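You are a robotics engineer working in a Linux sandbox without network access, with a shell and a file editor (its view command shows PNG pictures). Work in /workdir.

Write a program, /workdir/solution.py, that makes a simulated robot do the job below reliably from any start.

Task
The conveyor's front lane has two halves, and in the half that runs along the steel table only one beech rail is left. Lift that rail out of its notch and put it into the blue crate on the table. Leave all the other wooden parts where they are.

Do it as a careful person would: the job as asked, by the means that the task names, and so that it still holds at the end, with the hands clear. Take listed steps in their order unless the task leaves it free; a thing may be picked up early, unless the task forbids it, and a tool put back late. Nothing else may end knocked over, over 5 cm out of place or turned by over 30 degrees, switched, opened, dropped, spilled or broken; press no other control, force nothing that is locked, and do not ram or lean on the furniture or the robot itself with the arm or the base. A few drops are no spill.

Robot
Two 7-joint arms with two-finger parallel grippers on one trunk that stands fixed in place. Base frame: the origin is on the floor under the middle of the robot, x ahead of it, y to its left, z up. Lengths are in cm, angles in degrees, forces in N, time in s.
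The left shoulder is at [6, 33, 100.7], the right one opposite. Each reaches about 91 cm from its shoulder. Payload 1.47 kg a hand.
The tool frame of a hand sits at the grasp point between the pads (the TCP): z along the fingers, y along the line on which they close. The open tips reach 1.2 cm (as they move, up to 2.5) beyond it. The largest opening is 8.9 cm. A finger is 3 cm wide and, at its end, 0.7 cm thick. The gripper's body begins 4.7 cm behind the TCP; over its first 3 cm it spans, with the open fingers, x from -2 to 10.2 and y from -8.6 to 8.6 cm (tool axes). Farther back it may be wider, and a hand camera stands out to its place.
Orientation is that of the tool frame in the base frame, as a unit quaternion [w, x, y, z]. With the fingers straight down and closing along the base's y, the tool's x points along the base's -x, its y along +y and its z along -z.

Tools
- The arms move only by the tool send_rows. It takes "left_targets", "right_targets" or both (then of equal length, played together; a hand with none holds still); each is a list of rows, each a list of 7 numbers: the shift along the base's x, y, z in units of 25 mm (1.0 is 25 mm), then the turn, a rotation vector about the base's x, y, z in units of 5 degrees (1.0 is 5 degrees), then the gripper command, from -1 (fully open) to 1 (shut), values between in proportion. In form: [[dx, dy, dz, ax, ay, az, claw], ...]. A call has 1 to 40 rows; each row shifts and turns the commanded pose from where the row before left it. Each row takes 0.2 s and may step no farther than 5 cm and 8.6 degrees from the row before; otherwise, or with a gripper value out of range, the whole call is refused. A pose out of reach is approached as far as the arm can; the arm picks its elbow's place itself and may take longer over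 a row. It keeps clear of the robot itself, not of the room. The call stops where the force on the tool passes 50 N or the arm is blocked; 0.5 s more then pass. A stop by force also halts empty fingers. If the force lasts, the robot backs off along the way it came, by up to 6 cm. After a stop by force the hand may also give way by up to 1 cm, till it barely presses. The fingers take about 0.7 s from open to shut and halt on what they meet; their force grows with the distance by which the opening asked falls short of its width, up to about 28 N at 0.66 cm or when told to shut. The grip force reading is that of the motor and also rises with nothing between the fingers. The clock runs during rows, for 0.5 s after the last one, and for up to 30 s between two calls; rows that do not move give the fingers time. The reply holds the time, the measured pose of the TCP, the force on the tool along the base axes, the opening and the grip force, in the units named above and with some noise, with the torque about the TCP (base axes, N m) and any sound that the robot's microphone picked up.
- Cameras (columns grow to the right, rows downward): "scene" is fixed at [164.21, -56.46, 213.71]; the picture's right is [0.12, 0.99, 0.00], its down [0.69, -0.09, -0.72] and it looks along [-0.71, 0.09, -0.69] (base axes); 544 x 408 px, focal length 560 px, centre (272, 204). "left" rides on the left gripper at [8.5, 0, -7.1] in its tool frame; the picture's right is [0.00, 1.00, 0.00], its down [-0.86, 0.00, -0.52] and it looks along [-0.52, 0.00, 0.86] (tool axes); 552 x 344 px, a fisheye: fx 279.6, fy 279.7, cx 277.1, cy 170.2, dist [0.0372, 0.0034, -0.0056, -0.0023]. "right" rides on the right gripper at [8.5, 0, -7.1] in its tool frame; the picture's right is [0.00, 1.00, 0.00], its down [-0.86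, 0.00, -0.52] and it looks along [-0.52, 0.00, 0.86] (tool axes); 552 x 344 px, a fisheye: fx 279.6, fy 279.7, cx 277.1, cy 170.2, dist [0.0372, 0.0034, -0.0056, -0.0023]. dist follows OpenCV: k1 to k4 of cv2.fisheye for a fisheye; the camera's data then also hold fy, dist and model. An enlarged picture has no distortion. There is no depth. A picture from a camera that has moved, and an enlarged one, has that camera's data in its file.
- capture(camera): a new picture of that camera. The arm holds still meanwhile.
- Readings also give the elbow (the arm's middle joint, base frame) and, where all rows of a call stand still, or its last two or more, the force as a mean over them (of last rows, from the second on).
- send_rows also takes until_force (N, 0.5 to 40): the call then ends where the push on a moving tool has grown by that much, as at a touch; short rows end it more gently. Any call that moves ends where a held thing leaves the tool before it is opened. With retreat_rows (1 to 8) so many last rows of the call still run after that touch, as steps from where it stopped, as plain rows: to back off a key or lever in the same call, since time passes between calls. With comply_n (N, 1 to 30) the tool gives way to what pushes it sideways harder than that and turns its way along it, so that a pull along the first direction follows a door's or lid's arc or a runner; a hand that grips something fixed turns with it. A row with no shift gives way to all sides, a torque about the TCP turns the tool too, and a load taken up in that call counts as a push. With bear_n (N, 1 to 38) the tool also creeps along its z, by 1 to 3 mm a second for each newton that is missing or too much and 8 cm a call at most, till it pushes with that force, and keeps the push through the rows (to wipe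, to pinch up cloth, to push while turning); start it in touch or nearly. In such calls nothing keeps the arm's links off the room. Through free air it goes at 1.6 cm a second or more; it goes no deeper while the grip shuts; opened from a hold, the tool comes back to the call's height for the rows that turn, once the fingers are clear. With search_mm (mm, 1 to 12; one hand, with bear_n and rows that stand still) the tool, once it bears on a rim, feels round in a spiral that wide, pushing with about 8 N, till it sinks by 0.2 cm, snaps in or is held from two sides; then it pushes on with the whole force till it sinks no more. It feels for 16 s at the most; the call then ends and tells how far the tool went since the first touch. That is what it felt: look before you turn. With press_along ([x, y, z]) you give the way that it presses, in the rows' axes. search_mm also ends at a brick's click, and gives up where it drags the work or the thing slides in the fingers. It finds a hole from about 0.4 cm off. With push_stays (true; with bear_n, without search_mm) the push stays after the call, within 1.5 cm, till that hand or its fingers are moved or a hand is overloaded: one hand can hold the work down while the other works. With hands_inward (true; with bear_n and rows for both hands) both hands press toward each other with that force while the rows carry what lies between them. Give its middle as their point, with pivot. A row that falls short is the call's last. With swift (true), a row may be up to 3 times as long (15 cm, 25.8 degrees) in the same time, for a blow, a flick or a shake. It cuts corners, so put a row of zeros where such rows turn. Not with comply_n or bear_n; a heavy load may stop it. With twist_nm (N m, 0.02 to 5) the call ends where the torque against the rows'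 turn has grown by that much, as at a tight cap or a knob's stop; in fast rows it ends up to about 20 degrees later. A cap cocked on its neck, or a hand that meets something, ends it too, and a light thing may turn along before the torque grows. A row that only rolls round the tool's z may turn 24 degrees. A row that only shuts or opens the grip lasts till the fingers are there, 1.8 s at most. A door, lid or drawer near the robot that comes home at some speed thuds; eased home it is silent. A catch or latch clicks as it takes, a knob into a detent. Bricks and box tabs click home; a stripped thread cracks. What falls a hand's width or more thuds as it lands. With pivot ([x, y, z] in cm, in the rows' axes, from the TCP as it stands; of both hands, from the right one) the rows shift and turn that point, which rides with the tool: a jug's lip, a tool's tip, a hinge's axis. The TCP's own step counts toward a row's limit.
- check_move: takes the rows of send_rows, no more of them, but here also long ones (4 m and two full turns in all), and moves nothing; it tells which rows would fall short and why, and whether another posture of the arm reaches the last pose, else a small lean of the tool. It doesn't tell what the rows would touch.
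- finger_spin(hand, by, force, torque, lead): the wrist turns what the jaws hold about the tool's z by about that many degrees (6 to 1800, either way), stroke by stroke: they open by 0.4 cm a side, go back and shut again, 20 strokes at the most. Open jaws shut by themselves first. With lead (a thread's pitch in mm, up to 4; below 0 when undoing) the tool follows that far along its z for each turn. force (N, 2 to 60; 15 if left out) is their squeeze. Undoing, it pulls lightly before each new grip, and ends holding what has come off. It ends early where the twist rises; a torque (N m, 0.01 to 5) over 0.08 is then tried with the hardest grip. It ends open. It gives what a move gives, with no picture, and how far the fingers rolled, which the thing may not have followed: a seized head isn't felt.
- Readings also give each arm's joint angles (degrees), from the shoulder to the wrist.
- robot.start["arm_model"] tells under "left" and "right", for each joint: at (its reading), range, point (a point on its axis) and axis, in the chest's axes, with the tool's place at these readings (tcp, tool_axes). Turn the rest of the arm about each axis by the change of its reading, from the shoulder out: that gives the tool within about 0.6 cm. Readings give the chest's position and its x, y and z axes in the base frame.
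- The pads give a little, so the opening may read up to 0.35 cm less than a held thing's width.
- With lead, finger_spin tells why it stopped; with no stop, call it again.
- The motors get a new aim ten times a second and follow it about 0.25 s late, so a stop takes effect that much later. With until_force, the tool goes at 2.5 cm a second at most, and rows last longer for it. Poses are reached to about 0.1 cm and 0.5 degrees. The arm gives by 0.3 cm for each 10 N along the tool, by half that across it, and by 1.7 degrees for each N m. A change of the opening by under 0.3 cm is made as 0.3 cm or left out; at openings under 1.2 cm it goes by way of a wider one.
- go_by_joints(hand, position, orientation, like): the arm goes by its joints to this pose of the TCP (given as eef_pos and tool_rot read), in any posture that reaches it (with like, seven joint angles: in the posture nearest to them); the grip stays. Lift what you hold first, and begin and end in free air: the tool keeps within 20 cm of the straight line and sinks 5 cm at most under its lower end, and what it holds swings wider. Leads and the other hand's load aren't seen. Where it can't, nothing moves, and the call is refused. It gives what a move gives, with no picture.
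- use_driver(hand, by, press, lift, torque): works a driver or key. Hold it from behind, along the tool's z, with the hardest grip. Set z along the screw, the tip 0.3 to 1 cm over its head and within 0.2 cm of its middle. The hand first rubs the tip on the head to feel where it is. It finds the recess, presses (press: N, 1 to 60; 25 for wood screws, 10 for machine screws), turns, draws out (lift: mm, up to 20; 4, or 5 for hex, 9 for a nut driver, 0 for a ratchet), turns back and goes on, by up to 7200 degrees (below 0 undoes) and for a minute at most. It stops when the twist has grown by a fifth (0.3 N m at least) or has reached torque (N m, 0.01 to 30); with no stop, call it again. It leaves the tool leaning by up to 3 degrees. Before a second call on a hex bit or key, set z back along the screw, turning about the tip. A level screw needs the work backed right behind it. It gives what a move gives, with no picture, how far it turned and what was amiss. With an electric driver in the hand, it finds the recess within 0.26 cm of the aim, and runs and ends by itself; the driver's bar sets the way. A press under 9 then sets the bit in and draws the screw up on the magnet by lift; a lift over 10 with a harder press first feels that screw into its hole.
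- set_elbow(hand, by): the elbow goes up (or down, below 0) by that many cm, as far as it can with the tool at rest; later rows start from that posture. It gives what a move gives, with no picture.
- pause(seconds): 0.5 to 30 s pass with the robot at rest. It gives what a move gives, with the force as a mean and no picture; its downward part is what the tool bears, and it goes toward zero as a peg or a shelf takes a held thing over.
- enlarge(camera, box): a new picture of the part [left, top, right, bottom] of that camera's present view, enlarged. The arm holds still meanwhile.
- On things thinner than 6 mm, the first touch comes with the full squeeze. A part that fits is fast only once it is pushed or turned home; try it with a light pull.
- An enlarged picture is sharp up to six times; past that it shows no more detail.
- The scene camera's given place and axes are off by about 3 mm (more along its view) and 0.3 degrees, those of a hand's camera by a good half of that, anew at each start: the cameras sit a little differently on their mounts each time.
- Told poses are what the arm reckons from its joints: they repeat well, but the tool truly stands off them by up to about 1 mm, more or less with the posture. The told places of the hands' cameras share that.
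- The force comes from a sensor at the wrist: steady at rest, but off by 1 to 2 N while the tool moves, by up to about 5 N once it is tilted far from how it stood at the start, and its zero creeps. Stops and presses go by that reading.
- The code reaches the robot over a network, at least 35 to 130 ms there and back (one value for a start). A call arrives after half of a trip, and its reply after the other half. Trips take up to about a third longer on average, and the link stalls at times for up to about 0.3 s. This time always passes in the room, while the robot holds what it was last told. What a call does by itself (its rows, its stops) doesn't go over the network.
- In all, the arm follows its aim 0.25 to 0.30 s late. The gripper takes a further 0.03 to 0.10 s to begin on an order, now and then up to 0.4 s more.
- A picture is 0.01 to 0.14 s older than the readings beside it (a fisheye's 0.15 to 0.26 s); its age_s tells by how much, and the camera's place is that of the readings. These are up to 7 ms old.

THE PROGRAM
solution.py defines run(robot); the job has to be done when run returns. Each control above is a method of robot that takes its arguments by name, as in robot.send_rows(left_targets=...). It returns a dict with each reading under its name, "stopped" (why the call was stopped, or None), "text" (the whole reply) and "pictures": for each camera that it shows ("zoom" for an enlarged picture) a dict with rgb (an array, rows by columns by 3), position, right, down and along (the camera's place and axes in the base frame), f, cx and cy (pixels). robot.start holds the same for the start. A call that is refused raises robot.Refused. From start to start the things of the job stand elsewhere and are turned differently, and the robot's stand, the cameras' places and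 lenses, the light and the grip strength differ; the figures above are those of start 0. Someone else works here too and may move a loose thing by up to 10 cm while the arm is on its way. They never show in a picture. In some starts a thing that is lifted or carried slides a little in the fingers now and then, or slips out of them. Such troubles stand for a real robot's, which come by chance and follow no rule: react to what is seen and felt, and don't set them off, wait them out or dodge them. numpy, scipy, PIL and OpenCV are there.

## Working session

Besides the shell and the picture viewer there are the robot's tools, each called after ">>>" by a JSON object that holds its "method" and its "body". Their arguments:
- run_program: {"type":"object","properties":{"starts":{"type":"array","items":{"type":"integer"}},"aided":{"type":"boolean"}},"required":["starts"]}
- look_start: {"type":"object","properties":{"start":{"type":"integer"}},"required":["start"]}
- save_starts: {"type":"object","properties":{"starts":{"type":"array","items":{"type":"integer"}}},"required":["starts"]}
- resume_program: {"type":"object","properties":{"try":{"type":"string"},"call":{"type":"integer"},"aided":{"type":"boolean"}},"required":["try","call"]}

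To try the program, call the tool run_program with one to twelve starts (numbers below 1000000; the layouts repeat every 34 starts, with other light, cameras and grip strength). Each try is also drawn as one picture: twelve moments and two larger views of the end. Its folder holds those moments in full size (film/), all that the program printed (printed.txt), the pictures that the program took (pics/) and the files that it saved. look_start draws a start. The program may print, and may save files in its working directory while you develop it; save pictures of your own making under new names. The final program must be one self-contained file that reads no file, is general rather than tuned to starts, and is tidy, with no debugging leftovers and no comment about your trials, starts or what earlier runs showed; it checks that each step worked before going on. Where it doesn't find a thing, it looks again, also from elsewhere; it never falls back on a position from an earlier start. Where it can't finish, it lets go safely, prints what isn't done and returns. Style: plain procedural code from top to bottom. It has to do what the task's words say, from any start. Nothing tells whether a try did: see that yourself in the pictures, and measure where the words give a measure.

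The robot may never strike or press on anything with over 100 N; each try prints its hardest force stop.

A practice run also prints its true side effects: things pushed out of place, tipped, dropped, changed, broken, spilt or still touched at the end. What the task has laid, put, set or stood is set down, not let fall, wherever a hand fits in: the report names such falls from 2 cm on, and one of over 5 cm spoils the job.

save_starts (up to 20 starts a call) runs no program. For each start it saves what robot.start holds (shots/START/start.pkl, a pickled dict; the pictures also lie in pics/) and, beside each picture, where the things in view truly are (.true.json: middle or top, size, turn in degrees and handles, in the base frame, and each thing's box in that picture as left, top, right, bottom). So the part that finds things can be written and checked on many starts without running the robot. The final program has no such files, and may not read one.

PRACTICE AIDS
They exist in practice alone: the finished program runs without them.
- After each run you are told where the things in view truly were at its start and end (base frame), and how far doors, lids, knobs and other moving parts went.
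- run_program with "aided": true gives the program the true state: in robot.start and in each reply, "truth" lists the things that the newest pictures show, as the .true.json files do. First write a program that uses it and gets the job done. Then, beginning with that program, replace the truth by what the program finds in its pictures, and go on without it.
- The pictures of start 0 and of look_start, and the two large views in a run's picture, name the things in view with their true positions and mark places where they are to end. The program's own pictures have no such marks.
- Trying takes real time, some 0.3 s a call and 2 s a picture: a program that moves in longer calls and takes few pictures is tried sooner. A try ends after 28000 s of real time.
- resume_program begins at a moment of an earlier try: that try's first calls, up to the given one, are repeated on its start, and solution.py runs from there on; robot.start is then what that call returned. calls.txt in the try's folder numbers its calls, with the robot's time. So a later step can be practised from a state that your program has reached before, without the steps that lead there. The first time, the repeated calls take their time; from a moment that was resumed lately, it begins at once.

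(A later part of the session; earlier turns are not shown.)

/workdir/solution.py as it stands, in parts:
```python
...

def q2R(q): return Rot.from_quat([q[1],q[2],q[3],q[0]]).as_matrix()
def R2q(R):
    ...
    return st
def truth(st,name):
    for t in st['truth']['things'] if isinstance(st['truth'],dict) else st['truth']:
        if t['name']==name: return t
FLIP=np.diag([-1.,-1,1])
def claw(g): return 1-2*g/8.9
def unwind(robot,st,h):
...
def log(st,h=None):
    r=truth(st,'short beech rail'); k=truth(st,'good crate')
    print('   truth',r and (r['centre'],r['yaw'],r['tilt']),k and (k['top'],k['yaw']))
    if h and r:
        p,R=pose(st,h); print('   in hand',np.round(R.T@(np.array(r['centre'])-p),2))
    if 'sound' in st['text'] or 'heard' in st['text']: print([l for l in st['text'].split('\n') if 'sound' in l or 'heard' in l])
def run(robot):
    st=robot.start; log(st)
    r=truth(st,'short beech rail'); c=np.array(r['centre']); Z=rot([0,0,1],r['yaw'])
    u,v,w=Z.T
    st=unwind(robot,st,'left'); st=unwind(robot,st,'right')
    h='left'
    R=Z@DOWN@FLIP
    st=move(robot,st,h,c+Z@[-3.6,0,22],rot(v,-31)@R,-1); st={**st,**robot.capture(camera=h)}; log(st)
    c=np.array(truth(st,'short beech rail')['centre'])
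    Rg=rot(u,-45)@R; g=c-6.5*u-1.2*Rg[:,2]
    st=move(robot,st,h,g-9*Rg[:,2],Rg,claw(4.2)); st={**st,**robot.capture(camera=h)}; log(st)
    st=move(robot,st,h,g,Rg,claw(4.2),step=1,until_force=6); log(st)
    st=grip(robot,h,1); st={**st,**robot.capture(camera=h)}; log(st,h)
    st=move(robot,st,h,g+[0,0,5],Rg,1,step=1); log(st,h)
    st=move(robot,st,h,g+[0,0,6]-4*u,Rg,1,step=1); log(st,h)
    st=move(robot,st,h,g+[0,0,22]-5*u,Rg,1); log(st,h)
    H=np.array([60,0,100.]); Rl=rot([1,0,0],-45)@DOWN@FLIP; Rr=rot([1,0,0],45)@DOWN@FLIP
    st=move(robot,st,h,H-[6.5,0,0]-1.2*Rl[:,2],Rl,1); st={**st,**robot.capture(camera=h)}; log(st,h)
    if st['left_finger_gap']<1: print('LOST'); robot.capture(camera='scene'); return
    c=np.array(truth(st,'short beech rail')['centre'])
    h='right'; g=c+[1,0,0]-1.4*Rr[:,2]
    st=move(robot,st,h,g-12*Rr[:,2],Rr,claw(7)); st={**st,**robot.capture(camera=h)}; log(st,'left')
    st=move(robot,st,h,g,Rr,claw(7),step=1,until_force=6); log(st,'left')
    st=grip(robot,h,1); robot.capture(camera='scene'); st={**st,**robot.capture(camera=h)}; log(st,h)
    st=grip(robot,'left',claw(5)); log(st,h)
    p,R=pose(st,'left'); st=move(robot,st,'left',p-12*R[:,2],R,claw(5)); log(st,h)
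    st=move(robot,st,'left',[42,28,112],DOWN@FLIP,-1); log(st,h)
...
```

```bash
cd /workdir; cut -c1-260 runs/006_start1/printed.txt | head -30; ls runs/006_start1/pics; cat > mont.py <<'E'
import sys,glob
from PIL import Image, ImageDraw
def mont(files,out,cols=3,w=552):
    ims=[Image.open(f).convert('RGB') for f in files]
    ims=[i.resize((w,int(i.height*w/i.width)),Image.LANCZOS) for i in ims]
    h=max(i.height for i in ims); W=Image.new('RGB',(w*cols,h*((len(ims)+cols-1)//cols)))
    for k,(i,f) in enumerate(zip(ims,files)):
        ImageDraw.Draw(i).text((3,3),f.replace('runs/','').replace('pics/',''),fill=(255,0,255)); W.paste(i,(w*(k%cols),h*(k//cols)))
    W.save(out)
if __name__=='__main__':
    mont(sys.argv[3:],'/workdir/pics/'+sys.argv[1]+'.png',int(sys.argv[2]))
E
python3 mont.py a 3 $(ls runs/006_start1/pics/*.png | grep -v 000_)
```

```text
   truth ([58.9, 32.4, 72.8], 45.0, 45) ([56.1, -41.8, 75.2], -140.0)
move left [56.4 29.9 94.8] err [ 0.04 -0.    0.14] 0.2 stop None F [0.0, -0.3, 0.0] gap 8.89 0.2 q [16.0, -1.7, -4.3, 128.7, -40.2, 42.4, 84.5] t 7.5
   truth ([58.9, 32.4, 72.8], 45.0, 45) ([56.1, -41.8, 75.2], -140.0)
move left [49.2 32.9 80. ] err [ 0.03 -0.04 -0.13] 0.3 stop None F [0.0, -0.2, 0.3] gap 4.2 0.0 q [33.3, 11.0, -44.9, 146.5, 97.6, 43.1, -51.3] t 10.2
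   truth ([58.9, 32.4, 72.8], 45.0, 45) ([56.1, -41.8, 75.2], -140.0)
move left [53.7 28.4 73.6] err [-0.08 -0.07  0.03] 0.4 stop None F [0.1, 0.0, 0.3] gap 4.2 0.0 q [32.6, 29.4, -36.2, 136.4, 113.1, 48.1, -55.0] t 14.6
   truth ([58.9, 32.4, 72.8], 45.0, 45) ([56.1, -41.8, 75.2], -140.0)
grip left 1 1.78 27.9 [0.4, 0.2, 0.3] [0.06, -0.01, -0.02] None
   truth ([58.8, 32.3, 72.8], 45.0, 45) ([56.1, -41.8, 75.2], -140.0)
   in hand [ 6.45 -0.01  1.19]
move left [53.7 28.4 78.6] err [-0.02  0.06  0.02] 0.3 stop None F [-0.3, 0.2, -1.3] gap 1.78 27.6 q [34.5, 19.2, -38.4, 138.9, 105.2, 42.8, -49.1] t 17.8
   truth ([58.8, 32.5, 77.8], 45.0, 45) ([56.1, -41.8, 75.2], -140.0)
   in hand [ 6.48 -0.11  1.14]
move left [50.9 25.6 79.6] err [ 0.01 -0.04  0.  ] 0.5 stop None F [-0.2, 0.0, -1.4] gap 1.78 28.0 q [38.7, 12.1, -36.7, 144.4, 109.0, 36.5, -50.5] t 19.5
   truth ([56.0, 29.6, 78.8], 46.0, 45) ([56.1, -41.8, 75.2], -140.0)
   in hand [ 6.48 -0.03  1.14]
move left [50.2 24.9 95.6] err [-0.02  0.11  0.04] 0.3 stop None F [-0.1, -0.1, -1.2] gap 1.78 28.0 q [33.9, -21.3, -28.5, 150.4, 55.1, 21.5, 1.4] t 21.5
   truth ([55.3, 29.0, 94.9], 45.0, 45) ([56.1, -41.8, 75.2], -140.0)
   in hand [ 6.48 -0.01  1.15]
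move left [ 53.5   0.8 100.8] err [0.02 0.02 0.03] 0.3 stop None F [-0.1, 0.0, -1.3] gap 1.78 27.8 q [43.2, 8.8, -23.8, 110.6, 56.3, 58.5, -10.0] t 24.7
   truth ([60.0, 0.1, 100.0], 0.0, 45) ([56.1, -41.8, 75.2], -140.0)
   in hand [ 6.49 -0.08  1.14]
move right [ 61.   -9.4 109.5] err [-0.02  0.07  0.02] 0.4 stop None F [0.0, 0.1, 0.0] gap 7.0 0.2 q [28.4, 16.5, -24.9, 87.5, 53.1, 79.2, -6.5] t 28.3
   truth ([60.0, 0.0, 100.0], 0.0, 45) ([56.1, -41.8, 75.2], -140.0)
   in hand [ 6.5  -0.02  1.17]
move right [ 61.   -0.9 101. ] err [ 0.04 -0.12 -0.04] 0.4 stop None F [0.3, 0.3, 0.6] gap 7.0 0.1 q [36.1, 22.5, -22.9, 93.0, 59.2, 65.8, -10.1] t 34.6
   truth ([60.0, 0.0, 100.0], 0.0, 45) ([56.1, -41.8, 75.2], -140.0)
   in hand [ 6.5  -0.01  1.18]
grip right 1 4.2 28.2 [0.2, 0.1, 1.4] [-0.1, 0.04, -0.1] None
   truth ([60.0, 0.0, 100.0], 0.0, 45) ([56.1, -41.8, 75.2], -140.0)
000_left.json
000_left.png
000_right.json
000_right.png
000_scene.json
000_scene.png
005_left.json
005_left.png
007_left.json
007_left.png
011_left.json
011_left.png
017_left.json
017_left.png
020_right.json
020_right.png
024_scene.json
024_scene.png
025_right.json
025_right.png
031_right.json
031_right.png
039_right.json
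039_right.png
```

View /workdir/pics/a.png

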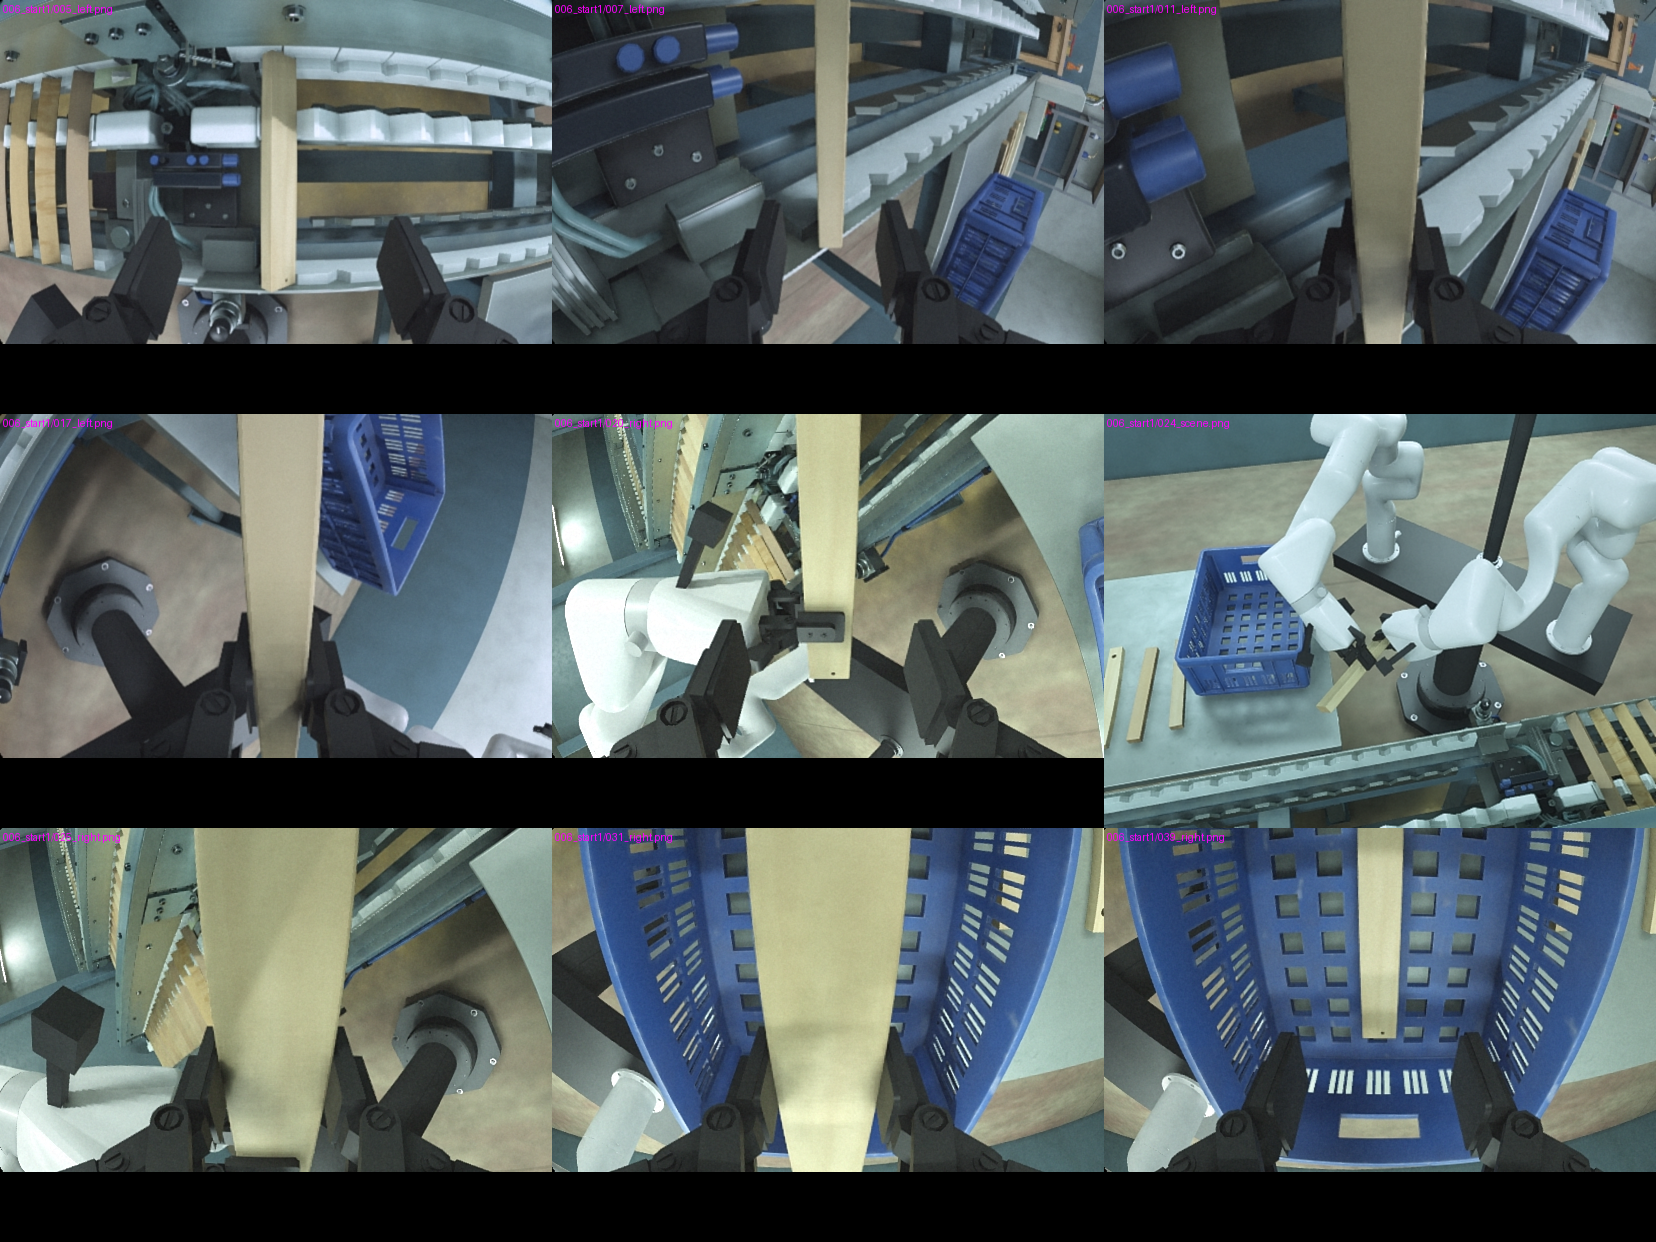

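```bash
cd /workdir; python3 - <<'E'
s=open('solution.py').read()
s=s.replace("def q2R(q)","import builtins\nLOG=open('log.txt','w')\ndef print(*a): builtins.print(*a,file=LOG,flush=True)\ndef q2R(q)",1)
s=s.replace("if st['left_finger_gap']<1: print('LOST'); robot.capture(camera='scene'); return","if st['left_finger_gap']<1: builtins.print('LOST'); robot.capture(camera='scene'); return")
s=s.replace("st=robot.start; log(st)","st=robot.start; log(st); robot.capture(camera='scene')")
open('solution.py','w').write(s)
E
```

```text
(no output)
```

>>> {"method": "run_program", "body": {"starts": [0,2,3,4,5,6,7,8,9,10,11,12], "aided": true}}

```text
start 0: the program ran to its end; ended at 56 s after 32 calls; force stops 0; side effects: none; picture: runs/007_start0/film.png
truly, at the start (base frame, cm): short beech rail middle [64.5, -18.8, 72.8], turned 0.0 degrees; good crate top [22.6, -70.2, 75.2], turned 177.0 degrees
truly, at the end (base frame, cm): short beech rail middle [22.7, -70.2, 76.1], turned -3.0 degrees; good crate top [22.6, -70.2, 75.2], turned 177.0 degrees; blue crate middle [22.6, -70.2, 82.5], turned 177.0 degrees; thin beech stretcher middle [22.6, -90.5, 74.9], turned 2.0 degrees; thin beech stretcher middle [24.4, -99.3, 74.9], turned -1.0 degrees; curved beech slat middle [23.8, -107.9, 75.0], turned 2.0 degrees
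truly, parts that move: pressure knob turns from 0 (shut) to 1440 (open) degrees: 1440 at the start, 1440 to 1440 on the way, 1440 at the end; walking beam slides from 0 (shut) to 67 (open) mm: 0 at the start, 0 to 0 on the way, 0 at the end

start 2: the program crashed; ended at 42 s after 24 calls; force stops 0; side effects: brace b is still touched; picture: runs/007_start2/film.png
truly, at the start (base frame, cm): short beech rail middle [65.9, 39.5, 72.8], turned 45.0 degrees; good crate top [68.9, -26.4, 75.2], turned -127.0 degrees
truly, at the end (base frame, cm): short beech rail middle [60.0, 0.0, 99.7], turned 0.0 degrees; blue crate middle [68.9, -26.4, 82.5], turned -127.0 degrees; pressure knob middle [44.7, 29.6, 70.5], turned to 1440.0 degrees (shut 0.0, open 1440.0)
truly, parts that move: pressure knob turns from 0 (shut) to 1440 (open) degrees: 1440 at the start, 1440 to 1440 on the way, 1440 at the end
Traceback (most recent call last):
  File "solution.py", line 71, in run
    k=truth(st,'good crate'); y=(k['yaw']+90)%180-90; Rk=rot(w,y)@DOWN@FLIP; k=np.array(k['top'])
                                 ~^^^^^^^
TypeError: 'NoneType' object is not subscriptable

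start 3: the program ran to its end; ended at 52 s after 32 calls; force stops 0; side effects: none; picture: runs/007_start3/film.png
truly, at the start (base frame, cm): short beech rail middle [62.4, 35.9, 72.8], turned 45.0 degrees; good crate top [71.3, -19.4, 75.2], turned -128.0 degrees
truly, at the end (base frame, cm): short beech rail middle [71.3, -19.3, 76.1], turned 53.0 degrees; good crate top [71.3, -19.4, 75.2], turned -127.0 degrees; blue crate middle [71.3, -19.4, 82.5], turned -127.0 degrees; thin beech stretcher middle [83.5, -44.4, 74.9], turned 47.0 degrees; pressure knob middle [41.2, 26.0, 70.5], turned to 1440.0 degrees (shut 0.0, open 1440.0); thin beech stretcher middle [91.0, -49.4, 74.9], turned 44.0 degrees
truly, parts that move: pressure knob turns from 0 (shut) to 1440 (open) degrees: 1440 at the start, 1440 to 1440 on the way, 1440 at the end; walking beam slides from 0 (shut) to 67 (open) mm: 0 at the start, 0 to 0 on the way, 0 at the end

start 4: the program ran to its end; ended at 56 s after 32 calls; force stops 0; side effects: none; picture: runs/007_start4/film.png
truly, at the start (base frame, cm): short beech rail middle [69.5, 35.9, 72.8], turned 45.0 degrees; good crate top [59.6, -38.8, 75.2], turned 64.0 degrees
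truly, at the end (base frame, cm): short beech rail middle [59.6, -38.7, 76.1], turned 64.0 degrees; good crate top [59.6, -38.8, 75.2], turned 64.0 degrees; blue crate middle [59.6, -38.8, 82.5], turned 64.0 degrees; thin beech stretcher middle [90.6, -44.4, 74.9], turned 48.0 degrees; pressure knob middle [48.2, 26.0, 70.5], turned to 1440.0 degrees (shut 0.0, open 1440.0)
truly, parts that move: pressure knob turns from 0 (shut) to 1440 (open) degrees: 1440 at the start, 1440 to 1440 on the way, 1440 at the end

start 5: the program ran to its end; ended at 56 s after 32 calls; force stops 0; side effects: none; picture: runs/007_start5/film.png
truly, at the start (base frame, cm): short beech rail middle [62.4, 35.9, 72.8], turned 45.0 degrees; good crate top [64.9, -27.8, 75.2], turned 65.0 degrees
truly, at the end (base frame, cm): short beech rail middle [64.9, -27.9, 76.1], turned 65.0 degrees; good crate top [64.9, -27.8, 75.2], turned 65.0 degrees; blue crate middle [64.9, -27.8, 82.5], turned 65.0 degrees; thin beech stretcher middle [83.6, -44.4, 74.9], turned 48.0 degrees; thin beech stretcher middle [91.1, -49.4, 74.9], turned 44.0 degrees; pressure knob middle [41.1, 26.0, 70.5], turned to 1440.0 degrees (shut 0.0, open 1440.0)
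truly, parts that move: pressure knob turns from 0 (shut) to 1440 (open) degrees: 1440 at the start, 1440 to 1440 on the way, 1440 at the end

start 6: the program crashed; ended at 42 s after 24 calls; force stops 0; side effects: brace b is still touched; picture: runs/007_start6/film.png
truly, at the start (base frame, cm): short beech rail middle [65.9, 32.4, 72.8], turned 45.0 degrees; good crate top [67.0, -29.1, 75.2], turned -127.0 degrees
truly, at the end (base frame, cm): short beech rail middle [60.2, -0.1, 99.8], turned 0.0 degrees; blue crate middle [67.0, -29.1, 82.5], turned -127.0 degrees; pressure knob middle [44.7, 22.5, 70.5], turned to 1440.0 degrees (shut 0.0, open 1440.0)
truly, parts that move: pressure knob turns from 0 (shut) to 1440 (open) degrees: 1440 at the start, 1440 to 1440 on the way, 1440 at the end
Traceback (most recent call last):
  File "solution.py", line 71, in run
    k=truth(st,'good crate'); y=(k['yaw']+90)%180-90; Rk=rot(w,y)@DOWN@FLIP; k=np.array(k['top'])
                                 ~^^^^^^^
TypeError: 'NoneType' object is not subscriptable

start 7: the program ran to its end; ended at 54 s after 32 calls; force stops 0; side effects: none; picture: runs/007_start7/film.png
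truly, at the start (base frame, cm): short beech rail middle [65.9, 39.5, 72.8], turned 45.0 degrees; good crate top [74.0, -19.9, 75.2], turned 52.0 degrees
truly, at the end (base frame, cm): short beech rail middle [73.9, -20.0, 76.1], turned 52.0 degrees; good crate top [74.0, -19.9, 75.2], turned 52.0 degrees; blue crate middle [74.0, -19.9, 82.5], turned 52.0 degrees; thin beech stretcher middle [87.1, -40.9, 74.9], turned 48.0 degrees; thin beech stretcher middle [94.6, -45.8, 74.9], turned 44.0 degrees; pressure knob middle [44.7, 29.6, 70.5], turned to 1440.0 degrees (shut 0.0, open 1440.0)
truly, parts that move: pressure knob turns from 0 (shut) to 1440 (open) degrees: 1440 at the start, 1440 to 1440 on the way, 1440 at the end; walking beam slides from 0 (shut) to 67 (open) mm: 0 at the start, 0 to 0 on the way, 0 at the end

start 8: the program ran to its end; ended at 53 s after 32 calls; force stops 0; side effects: none; picture: runs/007_start8/film.png
truly, at the start (base frame, cm): short beech rail middle [62.4, 28.9, 72.8], turned 45.0 degrees; good crate top [70.6, -28.5, 75.2], turned -113.0 degrees
truly, at the end (base frame, cm): short beech rail middle [70.6, -28.6, 76.1], turned 67.0 degrees; good crate top [70.6, -28.5, 75.2], turned -113.0 degrees; blue crate middle [70.6, -28.5, 82.5], turned -113.0 degrees; thin beech stretcher middle [83.6, -51.5, 74.9], turned 48.0 degrees; thin beech stretcher middle [91.1, -56.4, 74.9], turned 44.0 degrees; pressure knob middle [41.1, 19.0, 70.5], turned to 1440.0 degrees (shut 0.0, open 1440.0); thin beech stretcher middle [42.5, 48.8, 72.5], turned 45.0 degrees
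truly, parts that move: pressure knob turns from 0 (shut) to 1440 (open) degrees: 1440 at the start, 1440 to 1440 on the way, 1440 at the end; walking beam slides from 0 (shut) to 67 (open) mm: 0 at the start, 0 to 0 on the way, 0 at the end

start 9: the program ran to its end; ended at 54 s after 32 calls; force stops 0; side effects: none; picture: runs/007_start9/film.png
truly, at the start (base frame, cm): short beech rail middle [69.5, 35.9, 72.8], turned 45.0 degrees; good crate top [66.0, -34.3, 75.2], turned 140.0 degrees
truly, at the end (base frame, cm): short beech rail middle [66.1, -34.3, 76.1], turned -40.0 degrees; good crate top [66.0, -34.3, 75.2], turned 140.0 degrees; blue crate middle [66.0, -34.3, 82.5], turned 140.0 degrees; thin beech stretcher middle [90.6, -44.4, 74.9], turned 48.0 degrees; thin beech stretcher middle [98.1, -49.3, 74.9], turned 44.0 degrees; pressure knob middle [48.2, 26.0, 70.5], turned to 1440.0 degrees (shut 0.0, open 1440.0)
truly, parts that move: pressure knob turns from 0 (shut) to 1440 (open) degrees: 1440 at the start, 1440 to 1440 on the way, 1440 at the end

start 10: the program ran to its end; ended at 55 s after 32 calls; force stops 0; side effects: none; picture: runs/007_start10/film.png
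truly, at the start (base frame, cm): short beech rail middle [62.4, 28.9, 72.8], turned 45.0 degrees; good crate top [58.5, -37.5, 75.2], turned 44.0 degrees
truly, at the end (base frame, cm): short beech rail middle [58.5, -37.6, 76.1], turned 44.0 degrees; good crate top [58.5, -37.5, 75.2], turned 44.0 degrees; blue crate middle [58.5, -37.5, 82.5], turned 44.0 degrees; thin beech stretcher middle [83.6, -51.5, 74.9], turned 48.0 degrees; pressure knob middle [41.1, 19.0, 70.5], turned to 1440.0 degrees (shut 0.0, open 1440.0); thin beech stretcher middle [91.1, -56.4, 74.9], turned 44.0 degrees; thin beech stretcher middle [42.5, 48.8, 72.5], turned 45.0 degrees
truly, parts that move: pressure knob turns from 0 (shut) to 1440 (open) degrees: 1440 at the start, 1440 to 1440 on the way, 1440 at the end

start 11: the program ran to its end; ended at 55 s after 32 calls; force stops 0; side effects: none; picture: runs/007_start11/film.png
truly, at the start (base frame, cm): short beech rail middle [66.0, 39.4, 72.8], turned 45.0 degrees; good crate top [72.3, -21.4, 75.2], turned -138.0 degrees
truly, at the end (base frame, cm): short beech rail middle [72.3, -21.5, 76.1], turned 42.0 degrees; good crate top [72.3, -21.4, 75.2], turned -137.0 degrees; blue crate middle [72.3, -21.4, 82.5], turned -137.0 degrees; thin beech stretcher middle [87.1, -40.9, 74.9], turned 47.0 degrees; thin beech stretcher middle [94.6, -45.9, 74.9], turned 44.0 degrees; pressure knob middle [44.7, 29.6, 70.5], turned to 1440.0 degrees (shut 0.0, open 1440.0)
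truly, parts that move: pressure knob turns from 0 (shut) to 1440 (open) degrees: 1440 at the start, 1440 to 1440 on the way, 1440 at the end; walking beam slides from 0 (shut) to 67 (open) mm: 0 at the start, 0 to 0 on the way, 0 at the end

start 12: the program ran to its end; ended at 56 s after 32 calls; force stops 0; side effects: none; picture: runs/007_start12/film.png
truly, at the start (base frame, cm): short beech rail middle [62.4, 35.9, 72.8], turned 45.0 degrees; good crate top [70.6, -19.5, 75.2], turned -149.0 degrees; pressure knob middle [41.1, 26.0, 70.5], turned to 1440.0 degrees (shut 0.0, open 1440.0)
truly, at the end (base frame, cm): short beech rail middle [70.5, -19.5, 76.1], turned 31.0 degrees; good crate top [70.6, -19.5, 75.2], turned -149.0 degrees; blue crate middle [70.6, -19.5, 82.5], turned -149.0 degrees; thin beech stretcher middle [83.6, -44.4, 74.9], turned 48.0 degrees; pressure knob middle [41.1, 26.0, 70.5], turned to 1440.0 degrees (shut 0.0, open 1440.0); thin beech stretcher middle [91.1, -49.4, 74.9], turned 44.0 degrees
truly, parts that move: pressure knob turns from 0 (shut) to 1440 (open) degrees: 1440 at the start, 1440 to 1440 on the way, 1440 at the end; walking beam slides from 0 (shut) to 67 (open) mm: 0 at the start, 0 to 0 on the way, 0 at the end
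```

```bash
cd /workdir; for s in 0 2 3 4 5 6 7 8 9 10 11 12; do echo "== $s"; grep 'in hand' runs/007_start$s/log.txt | sed 's/   in hand//' | tr -d '\n' | tr -s ' '; echo; grep -E 'stop [^N]' runs/007_start$s/log.txt | cut -c1-130;  grep -E 'sound|heard' runs/007_start$s/log.txt; grep '^grip' runs/007_start$s/log.txt | head -2; done; for s in 3 7 11; do grep truth runs/007_start$s/log.txt | tail -8; done
```

```text
== 0
 [ 6.52 -0.11 1.18] [ 6.54 -0.1 1.09] [ 6.61 -0.17 1.13] [ 6.62 -0.17 1.16] [ 6.64 -0.11 1.11] [ 6.65 -0.11 1.1 ] [ 6.62 -0.06 1.09] [-0.99 -0.15 1.31] [-0.99 -0.1 1.32] [-0.97 -0.06 1.35] [-0.97 -0.07 1.35] [-0.93 0.04 1.35] [-1. 0.04 1.27] [-0.93 0.02 1.27] [-0.96 0.01 1.27] [-0.95 0.01 1.46] [ 0.21 0.07 21.1 ]
move right [ 23.6 -70.3  76.7] err [0.06 0.01 0.87] 0.3 stop stopped in row 11 (right hand): the force on the tool changed by as m
grip left 1 1.8 28.0 [0.1, -2.7, 2.1] [-0.08, 0.04, 0.02] None
grip right 1 4.2 27.7 [1.6, -1.8, -0.7] [0.09, 0.08, 0.38] None
== 2
 [6.45 0.01 1.22] [6.42 0.02 1.23] [6.42 0.02 1.2 ] [ 6.44 -0.03 1.2 ] [ 6.46 -0. 1.18] [6.49 0.04 1.19] [6.49 0.04 1.19] [-1.06 -0. 1.47] [-1.07 0.01 1.46] [-1.07 0.01 1.46] [-1.03 0.06 1.49]
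grip left 1 1.79 27.9 [1.8, -1.8, 3.5] [-0.08, 0.25, -0.08] None
grip right 1 4.2 27.9 [0.0, -0.2, 1.4] [0.23, 0.07, -0.08] None
== 3
 [ 6.57 -0. 1.08] [ 6.58 -0.02 1.09] [ 6.55 -0.03 1.1 ] [6.61 0. 1.1 ] [6.56 0.01 1.09] [6.62 0.04 1.08] [6.62 0.03 1.07] [-1.05 0.02 1.45] [-0.96 -0.03 1.48] [-0.97 -0.03 1.48] [-1.07 -0.01 1.45] [-0.92 -0.04 1.5 ] [-0.94 -0.01 1.47] [-0.91 -0.02 1.44] [-0.93 -0.04 1.51] [-0.93 -0.04 1.51] [ 0.09 -0.05 21.12]
move right [ 71.9 -18.6  76.7] err [-0.02  0.02  0.91] 0.3 stop stopped in row 11 (right hand): the force on the tool changed by a
grip left 1 1.82 27.4 [1.6, -1.7, 2.5] [-0.05, -0.09, 0.0] None
grip right 1 4.19 27.7 [1.8, -1.5, 0.0] [0.18, 0.05, 0.2] None
== 4
 [ 6.62 -0.01 1.23] [ 6.68 -0.07 1.21] [ 6.61 -0.03 1.22] [ 6.65 -0.07 1.2 ] [ 6.61 -0.09 1.33] [ 6.66 -0.04 1.28] [ 6.66 -0.04 1.28] [-1.04 -0.05 1.47] [-1.04 -0.04 1.47] [-1.04 0.01 1.54] [-1.04 0.02 1.53] [-1.01 0.02 1.53] [-1.05 0.02 1.52] [-1.05 -0.01 1.54] [-1. -0.05 1.52] [-1. -0.05 1.52] [ 0.09 0.13 21.05]
move right [ 60.  -37.9  76.7] err [0.05 0.08 0.92] 0.3 stop stopped in row 12 (right hand): the force on the tool changed by as m
grip left 1 1.8 28.3 [1.7, 0.4, 1.9] [-0.12, 0.32, -0.23] None
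grip right 1 4.21 27.7 [-0.3, 0.1, 2.1] [0.13, 0.18, 0.13] None
== 5
 [6.51 0. 1.27] [ 6.56 -0.03 1.23] [6.52 0.06 1.3 ] [6.5 0.05 1.25] [6.53 0.11 1.22] [ 6.59 -0.01 1.25] [ 6.59 -0.01 1.25] [-1.22 0.03 1.57] [-1.17 0.08 1.61] [-1.16 0.01 1.64] [-1.16 -0. 1.65] [-1.19 -0.02 1.63] [-1.22 0.04 1.61] [-1.24 0.03 1.63] [-1.19 0. 1.63] [-1.14 0.17 1.51] [-0.12 -0.03 21.1 ]
move right [ 65.3 -26.9  76.7] err [0.08 0.07 1.03] 0.4 stop stopped in row 12 (right hand): the force on the tool changed by as m
grip left 1 1.81 23.1 [1.5, -1.5, 2.6] [-0.08, 0.0, -0.04] None
grip right 1 4.2 22.9 [0.4, 0.1, 1.6] [0.11, 0.0, -0.07] None
== 6
 [6.5 0.05 1.28] [6.5 0.03 1.21] [ 6.55 -0.02 1.27] [6.55 0.06 1.22] [6.5 0.03 1.31] [ 6.57 -0.06 1.22] [ 6.57 -0.05 1.21] [-0.83 0.01 1.41] [-0.9 0.06 1.42] [-0.81 0.05 1.41] [-0.9 0.05 1.41]
grip left 1 1.8 27.9 [0.3, 0.2, 2.6] [0.1, -0.03, -0.06] None
grip right 1 4.2 27.7 [-1.6, 1.2, 1.3] [0.15, 0.1, 0.02] None
== 7
 [ 6.54 -0.02 1.22] [ 6.54 -0.01 1.18] [ 6.58 -0.03 1.2 ] [ 6.57 -0.13 1.21] [ 6.62 -0.07 1.24] [ 6.52 -0.06 1.19] [ 6.52 -0.06 1.18] [-1.32 -0.06 1.4 ] [-1.34 -0.04 1.38] [-1.34 -0.03 1.39] [-1.34 -0.04 1.38] [-1.27 -0.05 1.39] [-1.23 -0.05 1.41] [-1.25 -0.08 1.4 ] [-1.22 -0.03 1.35] [-1.12 -0.02 1.45] [-0.03 0.14 21.07]
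move right [ 74.6 -19.1  76.7] err [0.05 0.05 0.85] 0.2 stop stopped in row 12 (right hand): the force on the tool changed by as m
grip left 1 1.8 28.1 [2.0, -1.4, 1.8] [-0.08, -0.01, -0.03] None
grip right 1 4.19 27.7 [1.5, -0.9, 0.0] [0.1, 0.03, 0.33] None
== 8
 [6.41 0.02 1.23] [ 6.5 -0.04 1.19] [ 6.5 -0.01 1.27] [ 6.41 -0. 1.17] [ 6.44 -0.01 1.17] [ 6.43 -0.04 1.19] [ 6.43 -0.04 1.19] [-1.09 -0.08 1.44] [-1.09 -0.02 1.46] [-1.09 -0.03 1.47] [-1.09 -0.04 1.48] [-1.1 0.04 1.4 ] [-1.08 0.06 1.38] [-1.1 0.04 1.39] [-1.03 -0.02 1.38] [-1.08 0.05 1.49] [-0.07 0.16 21. ]
move right [ 71.  -27.6  76.7] err [ 0.03 -0.08  0.88] 0.3 stop stopped in row 12 (right hand): the force on the tool changed by a
grip left 1 1.8 27.9 [2.9, -1.2, 2.0] [-0.09, 0.01, -0.01] None
grip right 1 4.2 27.7 [0.5, 0.1, -0.3] [0.17, 0.09, 0.19] None
== 9
 [ 6.57 -0.02 1.03] [ 6.56 -0.02 1.04] [6.56 0.02 1.07] [ 6.57 -0. 1.05] [ 6.58 -0.02 1.06] [6.49 0.02 1.05] [6.51 0.03 1.04] [-1.08 -0.05 1.56] [-1.09 -0.06 1.54] [-1.09 -0.07 1.54] [-1.08 -0.06 1.54] [-0.97 -0. 1.52] [-1.02 -0. 1.56] [-1.06 -0.05 1.55] [-1.06 0.01 1.53] [-0.91 -0.04 1.55] [ 0.09 -0.03 21.02]
move right [ 66.8 -34.9  76.7] err [ 0.13 -0.03  0.94] 0.5 stop stopped in row 12 (right hand): the force on the tool changed by a
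grip left 1 1.8 28.1 [0.2, -0.9, -0.2] [0.01, -0.05, -0.03] None
grip right 1 4.21 28.0 [-0.3, -0.2, -0.3] [0.14, -0.04, -0.03] None
== 10
 [ 6.55 -0.06 1.18] [ 6.51 -0.01 1.23] [ 6.54 -0.01 1.14] [ 6.48 -0.01 1.23] [ 6.51 -0.04 1.16] [6.52 0.01 1.18] [6.52 0.01 1.18] [-1.07 0.11 1.46] [-1.07 0.08 1.4 ] [-1.07 0.06 1.4 ] [-1.06 0.12 1.47] [-1.25 0.12 1.41] [-1.12 0.08 1.41] [-1.23 0.07 1.42] [-1.19 0.11 1.42] [-1.09 0.16 1.5 ] [ 0. 0.08 21.18]
move right [ 59.2 -36.8  76.7] err [0.06 0.11 0.92] 0.2 stop stopped in row 11 (right hand): the force on the tool changed by as m
grip left 1 1.81 28.1 [0.1, -1.1, 3.4] [-0.21, 0.11, -0.02] None
grip right 1 4.21 27.4 [-0.4, 0.2, 0.8] [-0.01, -0.01, -0.02] None
== 11
 [6.6 0. 1.17] [ 6.6 -0.02 1.1 ] [ 6.61 -0. 1.11] [ 6.6 -0.03 1.09] [ 6.53 -0.01 1.19] [ 6.58 -0.05 1.1 ] [ 6.58 -0.05 1.1 ] [-1.15 0.01 1.49] [-1.09 -0.03 1.41] [-1.09 -0.02 1.42] [-1.09 -0.02 1.42] [-1.11 -0.02 1.84] [-1.17 -0.01 1.79] [-1.17 -0.04 2.09] [-1.14 0.04 2.04] [-1.14 0.04 2.03] [-0.04 0.18 21.12]
move right [ 73.  -20.7  76.7] err [0.09 0.04 1.43] 0.4 stop stopped in row 10 (right hand): the force on the tool changed by as m
grip left 1 1.79 27.6 [0.8, -0.2, 2.1] [-0.16, -0.07, -0.02] None
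grip right 1 4.19 27.4 [2.1, 2.9, -1.0] [0.0, 0.09, -0.05] None
== 12
 [6.56 0.03 1.17] [6.52 0.03 1.15] [6.59 0.11 1.12] [6.57 0.06 1.15] [6.61 0.07 1.16] [6.63 0.03 1.13] [6.63 0.03 1.13] [-1.09 -0. 1.56] [-1.15 -0.07 1.49] [-1.15 -0.06 1.49] [-1.15 -0.06 1.49] [-1.12 -0.04 1.44] [-1.16 0.01 1.5 ] [-1.08 -0.02 1.46] [-1.08 -0.03 1.51] [-1.08 -0.04 1.4 ] [-0.12 -0.09 20.97]
move right [ 71.5 -19.   76.7] err [-0.02  0.01  0.91] 0.2 stop stopped in row 12 (right hand): the force on the tool changed by a
grip left 1 1.8 28.2 [-0.4, 0.1, 0.2] [0.07, -0.1, 0.06] None
grip right 1 4.2 28.3 [0.2, 0.5, 0.7] [-0.25, -0.03, -0.18] None
   truth ([60.1, 0.1, 100.1], 0.0, 45) ([71.3, -19.4, 75.2], -128.0)
   truth ([60.0, 0.1, 100.1], 0.0, 45) ([71.3, -19.4, 75.2], -128.0)
   truth ([70.7, -20.2, 96.8], 53.0, 0) ([71.3, -19.4, 75.2], -128.0)
   truth ([71.3, -19.3, 95.8], 52.0, 0) ([71.3, -19.4, 75.2], -128.0)
   truth ([71.3, -19.3, 78.6], 52.0, 0) ([71.3, -19.4, 75.2], -128.0)
   truth ([71.3, -19.3, 76.1], 53.0, 0) ([71.3, -19.4, 75.2], -127.0)
   truth ([71.3, -19.3, 76.1], 53.0, 0) ([71.3, -19.4, 75.2], -127.0)
   truth ([71.3, -19.3, 76.1], 53.0, 0) ([71.3, -19.4, 75.2], -127.0)
   truth ([60.1, 0.1, 99.8], 0.0, 45) ([74.0, -19.9, 75.2], 52.0)
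   truth ([60.1, 0.1, 99.8], 0.0, 45) ([74.0, -19.9, 75.2], 52.0)
   truth ([70.7, -17.2, 97.2], 44.0, 9) ([74.0, -19.9, 75.2], 52.0)
   truth ([71.3, -17.9, 96.7], 46.0, 7) ([74.0, -19.9, 75.2], 52.0)
   truth ([73.8, -20.0, 78.8], 52.0, 1) ([74.0, -19.9, 75.2], 52.0)
   truth ([73.9, -20.0, 76.2], 52.0, 1) ([74.0, -19.9, 75.2], 52.0)
   truth ([73.9, -20.0, 76.1], 52.0, 0) ([74.0, -19.9, 75.2], 52.0)
   truth ([73.9, -20.0, 76.1], 52.0, 0) ([74.0, -19.9, 75.2], 52.0)
   truth ([60.1, 0.0, 100.0], 0.0, 45) ([72.3, -21.4, 75.2], -138.0)
   truth ([60.1, 0.0, 100.0], 0.0, 45) ([72.3, -21.4, 75.2], -138.0)
   truth ([71.5, -22.3, 96.4], 42.0, 1) ([72.3, -21.4, 75.2], -138.0)
   truth ([72.1, -21.4, 95.3], 42.0, 1) ([72.3, -21.4, 75.2], -138.0)
   truth ([72.2, -21.5, 78.2], 42.0, 2) ([72.3, -21.4, 75.2], -138.0)
   truth ([72.3, -21.5, 76.1], 42.0, 0) ([72.3, -21.4, 75.2], -137.0)
   truth ([72.3, -21.5, 76.1], 42.0, 0) ([72.3, -21.4, 75.2], -137.0)
   truth ([72.3, -21.5, 76.1], 42.0, 0) ([72.3, -21.4, 75.2], -137.0)
```

```bash
cd /workdir; python3 - <<'E'
s=open('solution.py').read()
s=s.replace("def truth(st,name):\n","SEEN={}\ndef truth(st,name):\n    for t in st['truth']: SEEN[t['name']]=t\n    return SEEN.get(name)\n")
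open('solution.py','w').write(s)
E
cat > sl.sh <<'E'
for d in runs/$1_start*; do python3 - $d <<'P'
import sys,re,numpy as np
d=sys.argv[1]; L=open(d+'/log.txt').read().split('\n')
ih=[np.array(l.split('[')[1].strip(']').split(),float) for l in L if 'in hand' in l]
ev=[(i,np.round(b-a,1).tolist()) for i,(a,b) in enumerate(zip(ih,ih[1:])) if np.linalg.norm(b-a)>0.25 and i not in(6,15)]
cr=[l.split(') (')[-1] for l in L if 'truth' in l]
print(d,ev,'crate',cr[0],cr[-1] if cr[-1]!=cr[0] else '',[l[:200] for l in L if 'stop s' in l and 'changed' not in l or 'sound' in l or 'heard' in l])
P
done
E
```

```text
(no output)
```

>>> {"method": "run_program", "body": {"starts": [13,14,15,16,17,18,19,20,21,22,23,24], "aided": true}}

```text
start 13: the program ran to its end; ended at 51 s after 32 calls; force stops 0; side effects: none; picture: runs/008_start13/film.png
truly, at the start (base frame, cm): short beech rail middle [62.4, 35.9, 72.8], turned 45.0 degrees; good crate top [57.6, -34.2, 75.2], turned 45.0 degrees
truly, at the end (base frame, cm): short beech rail middle [56.4, -32.3, 76.1], turned 38.0 degrees; good crate top [57.6, -34.2, 75.2], turned 45.0 degrees; blue crate middle [57.6, -34.2, 82.5], turned 45.0 degrees; thin beech stretcher middle [83.5, -44.4, 74.9], turned 47.0 degrees; pressure knob middle [41.2, 26.0, 70.5], turned to 1440.0 degrees (shut 0.0, open 1440.0); thin beech stretcher middle [91.0, -49.4, 74.9], turned 44.0 degrees
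truly, parts that move: pressure knob turns from 0 (shut) to 1440 (open) degrees: 1440 at the start, 1440 to 1440 on the way, 1440 at the end

start 14: the program ran to its end; ended at 53 s after 32 calls; force stops 0; side effects: none; picture: runs/008_start14/film.png
truly, at the start (base frame, cm): short beech rail middle [69.5, 35.9, 72.8], turned 45.0 degrees; good crate top [66.9, -30.1, 75.2], turned 57.0 degrees
truly, at the end (base frame, cm): short beech rail middle [67.0, -30.2, 76.1], turned 57.0 degrees; good crate top [66.9, -30.1, 75.2], turned 57.0 degrees; blue crate middle [66.9, -30.1, 82.5], turned 57.0 degrees; thin beech stretcher middle [90.6, -44.4, 74.9], turned 48.0 degrees; pressure knob middle [48.2, 26.0, 70.5], turned to 1440.0 degrees (shut 0.0, open 1440.0); thin beech stretcher middle [98.1, -49.3, 74.9], turned 44.0 degrees
truly, parts that move: pressure knob turns from 0 (shut) to 1440 (open) degrees: 1440 at the start, 1440 to 1440 on the way, 1440 at the end

start 15: the program ran to its end; ended at 59 s after 32 calls; force stops 0; side effects: none; picture: runs/008_start15/film.png
truly, at the start (base frame, cm): short beech rail middle [69.5, 35.9, 72.8], turned 45.0 degrees; good crate top [74.3, -25.1, 75.2], turned 24.0 degrees
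truly, at the end (base frame, cm): short beech rail middle [74.2, -25.1, 76.1], turned 24.0 degrees; good crate top [74.3, -25.1, 75.2], turned 24.0 degrees; blue crate middle [74.3, -25.1, 82.5], turned 24.0 degrees; thin beech stretcher middle [90.6, -44.4, 74.9], turned 48.0 degrees; thin beech stretcher middle [98.1, -49.3, 74.9], turned 44.0 degrees; pressure knob middle [48.2, 26.0, 70.5], turned to 1440.0 degrees (shut 0.0, open 1440.0)
truly, parts that move: pressure knob turns from 0 (shut) to 1440 (open) degrees: 1440 at the start, 1440 to 1440 on the way, 1440 at the end; walking beam slides from 0 (shut) to 67 (open) mm: 0 at the start, 0 to 0 on the way, 0 at the end

start 16: the program ran to its end; ended at 53 s after 32 calls; force stops 0; side effects: none; picture: runs/008_start16/film.png
truly, at the start (base frame, cm): short beech rail middle [69.5, 35.9, 72.8], turned 45.0 degrees; good crate top [71.8, -22.2, 75.2], turned 45.0 degrees
truly, at the end (base frame, cm): short beech rail middle [72.0, -22.1, 76.1], turned 45.0 degrees; good crate top [71.8, -22.2, 75.2], turned 45.0 degrees; blue crate middle [71.8, -22.2, 82.5], turned 45.0 degrees; thin beech stretcher middle [90.6, -44.4, 74.9], turned 48.0 degrees; pressure knob middle [48.2, 26.0, 70.5], turned to 1440.0 degrees (shut 0.0, open 1440.0); thin beech stretcher middle [98.1, -49.3, 74.9], turned 44.0 degrees
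truly, parts that move: pressure knob turns from 0 (shut) to 1440 (open) degrees: 1440 at the start, 1440 to 1440 on the way, 1440 at the end

start 17: the program ran to its end; ended at 51 s after 32 calls; force stops 0; side effects: none; picture: runs/008_start17/film.png
truly, at the start (base frame, cm): short beech rail middle [62.4, 35.9, 72.8], turned 45.0 degrees; good crate top [71.8, -18.4, 75.2], turned -139.0 degrees
truly, at the end (base frame, cm): short beech rail middle [71.9, -18.3, 76.1], turned 41.0 degrees; good crate top [71.8, -18.4, 75.2], turned -139.0 degrees; blue crate middle [71.8, -18.4, 82.5], turned -139.0 degrees; thin beech stretcher middle [83.5, -44.4, 74.9], turned 47.0 degrees; pressure knob middle [41.2, 26.0, 70.5], turned to 1440.0 degrees (shut 0.0, open 1440.0); thin beech stretcher middle [91.0, -49.4, 74.9], turned 44.0 degrees
truly, parts that move: pressure knob turns from 0 (shut) to 1440 (open) degrees: 1440 at the start, 1440 to 1440 on the way, 1440 at the end; walking beam slides from 0 (shut) to 67 (open) mm: 0 at the start, 0 to 0 on the way, 0 at the end

start 18: the program ran to its end; ended at 55 s after 32 calls; force stops 0; side effects: none; picture: runs/008_start18/film.png
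truly, at the start (base frame, cm): short beech rail middle [62.4, 28.9, 72.8], turned 45.0 degrees; good crate top [59.2, -37.5, 75.2], turned -147.0 degrees; pressure knob middle [41.1, 19.0, 70.5], turned to 1440.0 degrees (shut 0.0, open 1440.0)
truly, at the end (base frame, cm): short beech rail middle [59.2, -36.4, 76.1], turned 30.0 degrees; good crate top [59.2, -37.5, 75.2], turned -147.0 degrees; blue crate middle [59.2, -37.5, 82.5], turned -147.0 degrees; thin beech stretcher middle [83.6, -51.5, 74.9], turned 48.0 degrees; pressure knob middle [41.1, 19.0, 70.5], turned to 1440.0 degrees (shut 0.0, open 1440.0); thin beech stretcher middle [91.1, -56.4, 74.9], turned 44.0 degrees; thin beech stretcher middle [42.5, 48.8, 72.5], turned 45.0 degrees
truly, parts that move: pressure knob turns from 0 (shut) to 1440 (open) degrees: 1440 at the start, 1440 to 1440 on the way, 1440 at the end

start 19: the program ran to its end; ended at 54 s after 32 calls; force stops 0; side effects: none; picture: runs/008_start19/film.png
truly, at the start (base frame, cm): short beech rail middle [62.4, 35.9, 72.8], turned 45.0 degrees; good crate top [55.3, -36.0, 75.2], turned -116.0 degrees
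truly, at the end (base frame, cm): short beech rail middle [55.3, -36.0, 76.1], turned 64.0 degrees; good crate top [55.3, -36.0, 75.2], turned -116.0 degrees; blue crate middle [55.3, -36.0, 82.5], turned -116.0 degrees; thin beech stretcher middle [83.6, -44.4, 74.9], turned 48.0 degrees; pressure knob middle [41.1, 26.0, 70.5], turned to 1440.0 degrees (shut 0.0, open 1440.0); thin beech stretcher middle [91.1, -49.4, 74.9], turned 44.0 degrees
truly, parts that move: pressure knob turns from 0 (shut) to 1440 (open) degrees: 1440 at the start, 1440 to 1440 on the way, 1440 at the end

start 20: the program ran to its end; ended at 61 s after 32 calls; force stops 0; side effects: none; picture: runs/008_start20/film.png
truly, at the start (base frame, cm): short beech rail middle [69.5, -18.8, 72.8], turned 0.0 degrees; good crate top [37.6, -65.3, 75.2], turned 178.0 degrees
truly, at the end (base frame, cm): short beech rail middle [37.7, -65.3, 76.1], turned -2.0 degrees; good crate top [37.6, -65.3, 75.2], turned 178.0 degrees; blue crate middle [37.6, -65.3, 82.5], turned 178.0 degrees; thin beech stretcher middle [27.6, -90.5, 74.9], turned 2.0 degrees; thin beech stretcher middle [29.5, -99.3, 74.9], turned -1.0 degrees
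truly, parts that move: pressure knob turns from 0 (shut) to 1440 (open) degrees: 1440 at the start, 1440 to 1440 on the way, 1440 at the end; walking beam slides from 0 (shut) to 67 (open) mm: 0 at the start, 0 to 0 on the way, 0 at the end

start 21: the program ran to its end; ended at 53 s after 32 calls; force stops 0; side effects: none; picture: runs/008_start21/film.png
truly, at the start (base frame, cm): short beech rail middle [69.5, 35.9, 72.8], turned 45.0 degrees; good crate top [60.5, -36.5, 75.2], turned 31.0 degrees
truly, at the end (base frame, cm): short beech rail middle [60.5, -36.4, 76.1], turned 31.0 degrees; good crate top [60.5, -36.5, 75.2], turned 31.0 degrees; blue crate middle [60.5, -36.5, 82.5], turned 31.0 degrees; thin beech stretcher middle [90.6, -44.4, 74.9], turned 48.0 degrees; pressure knob middle [48.2, 26.0, 70.5], turned to 1440.0 degrees (shut 0.0, open 1440.0)
truly, parts that move: pressure knob turns from 0 (shut) to 1440 (open) degrees: 1440 at the start, 1440 to 1440 on the way, 1440 at the end

start 22: the program ran to its end; ended at 55 s after 32 calls; force stops 0; side effects: none; picture: runs/008_start22/film.png
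truly, at the start (base frame, cm): short beech rail middle [62.4, 35.9, 72.8], turned 45.0 degrees; good crate top [64.3, -33.7, 75.2], turned 42.0 degrees
truly, at the end (base frame, cm): short beech rail middle [64.2, -33.7, 76.1], turned 42.0 degrees; good crate top [64.3, -33.7, 75.2], turned 42.0 degrees; blue crate middle [64.3, -33.7, 82.5], turned 42.0 degrees; thin beech stretcher middle [83.6, -44.4, 74.9], turned 48.0 degrees; thin beech stretcher middle [91.1, -49.4, 74.9], turned 44.0 degrees; pressure knob middle [41.1, 26.0, 70.5], turned to 1440.0 degrees (shut 0.0, open 1440.0)
truly, parts that move: pressure knob turns from 0 (shut) to 1440 (open) degrees: 1440 at the start, 1440 to 1440 on the way, 1440 at the end

start 23: the program ran to its end; ended at 58 s after 32 calls; force stops 0; side effects: none; picture: runs/008_start23/film.png
truly, at the start (base frame, cm): short beech rail middle [65.9, 32.4, 72.8], turned 45.0 degrees; good crate top [58.1, -41.1, 75.2], turned -39.0 degrees
truly, at the end (base frame, cm): short beech rail middle [58.1, -41.0, 76.1], turned -39.0 degrees; good crate top [58.1, -41.1, 75.2], turned -39.0 degrees; blue crate middle [58.1, -41.1, 82.5], turned -39.0 degrees; thin beech stretcher middle [87.1, -47.9, 74.9], turned 48.0 degrees; pressure knob middle [44.7, 22.5, 70.5], turned to 1440.0 degrees (shut 0.0, open 1440.0); thin beech stretcher middle [94.6, -52.9, 74.9], turned 44.0 degrees
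truly, parts that move: pressure knob turns from 0 (shut) to 1440 (open) degrees: 1440 at the start, 1440 to 1440 on the way, 1440 at the end

start 24: the program ran to its end; ended at 51 s after 32 calls; force stops 0; side effects: none; picture: runs/008_start24/film.png
truly, at the start (base frame, cm): short beech rail middle [58.9, 32.4, 72.8], turned 45.0 degrees; good crate top [50.6, -43.0, 75.2], turned 48.0 degrees
truly, at the end (base frame, cm): short beech rail middle [50.6, -43.0, 76.1], turned 48.0 degrees; good crate top [50.6, -43.0, 75.2], turned 48.0 degrees; blue crate middle [50.6, -43.0, 82.5], turned 48.0 degrees; thin beech stretcher middle [80.0, -47.9, 74.9], turned 48.0 degrees; pressure knob middle [37.6, 22.5, 70.5], turned to 1440.0 degrees (shut 0.0, open 1440.0); thin beech stretcher middle [87.5, -52.9, 74.9], turned 44.0 degrees
truly, parts that move: pressure knob turns from 0 (shut) to 1440 (open) degrees: 1440 at the start, 1440 to 1440 on the way, 1440 at the end
```

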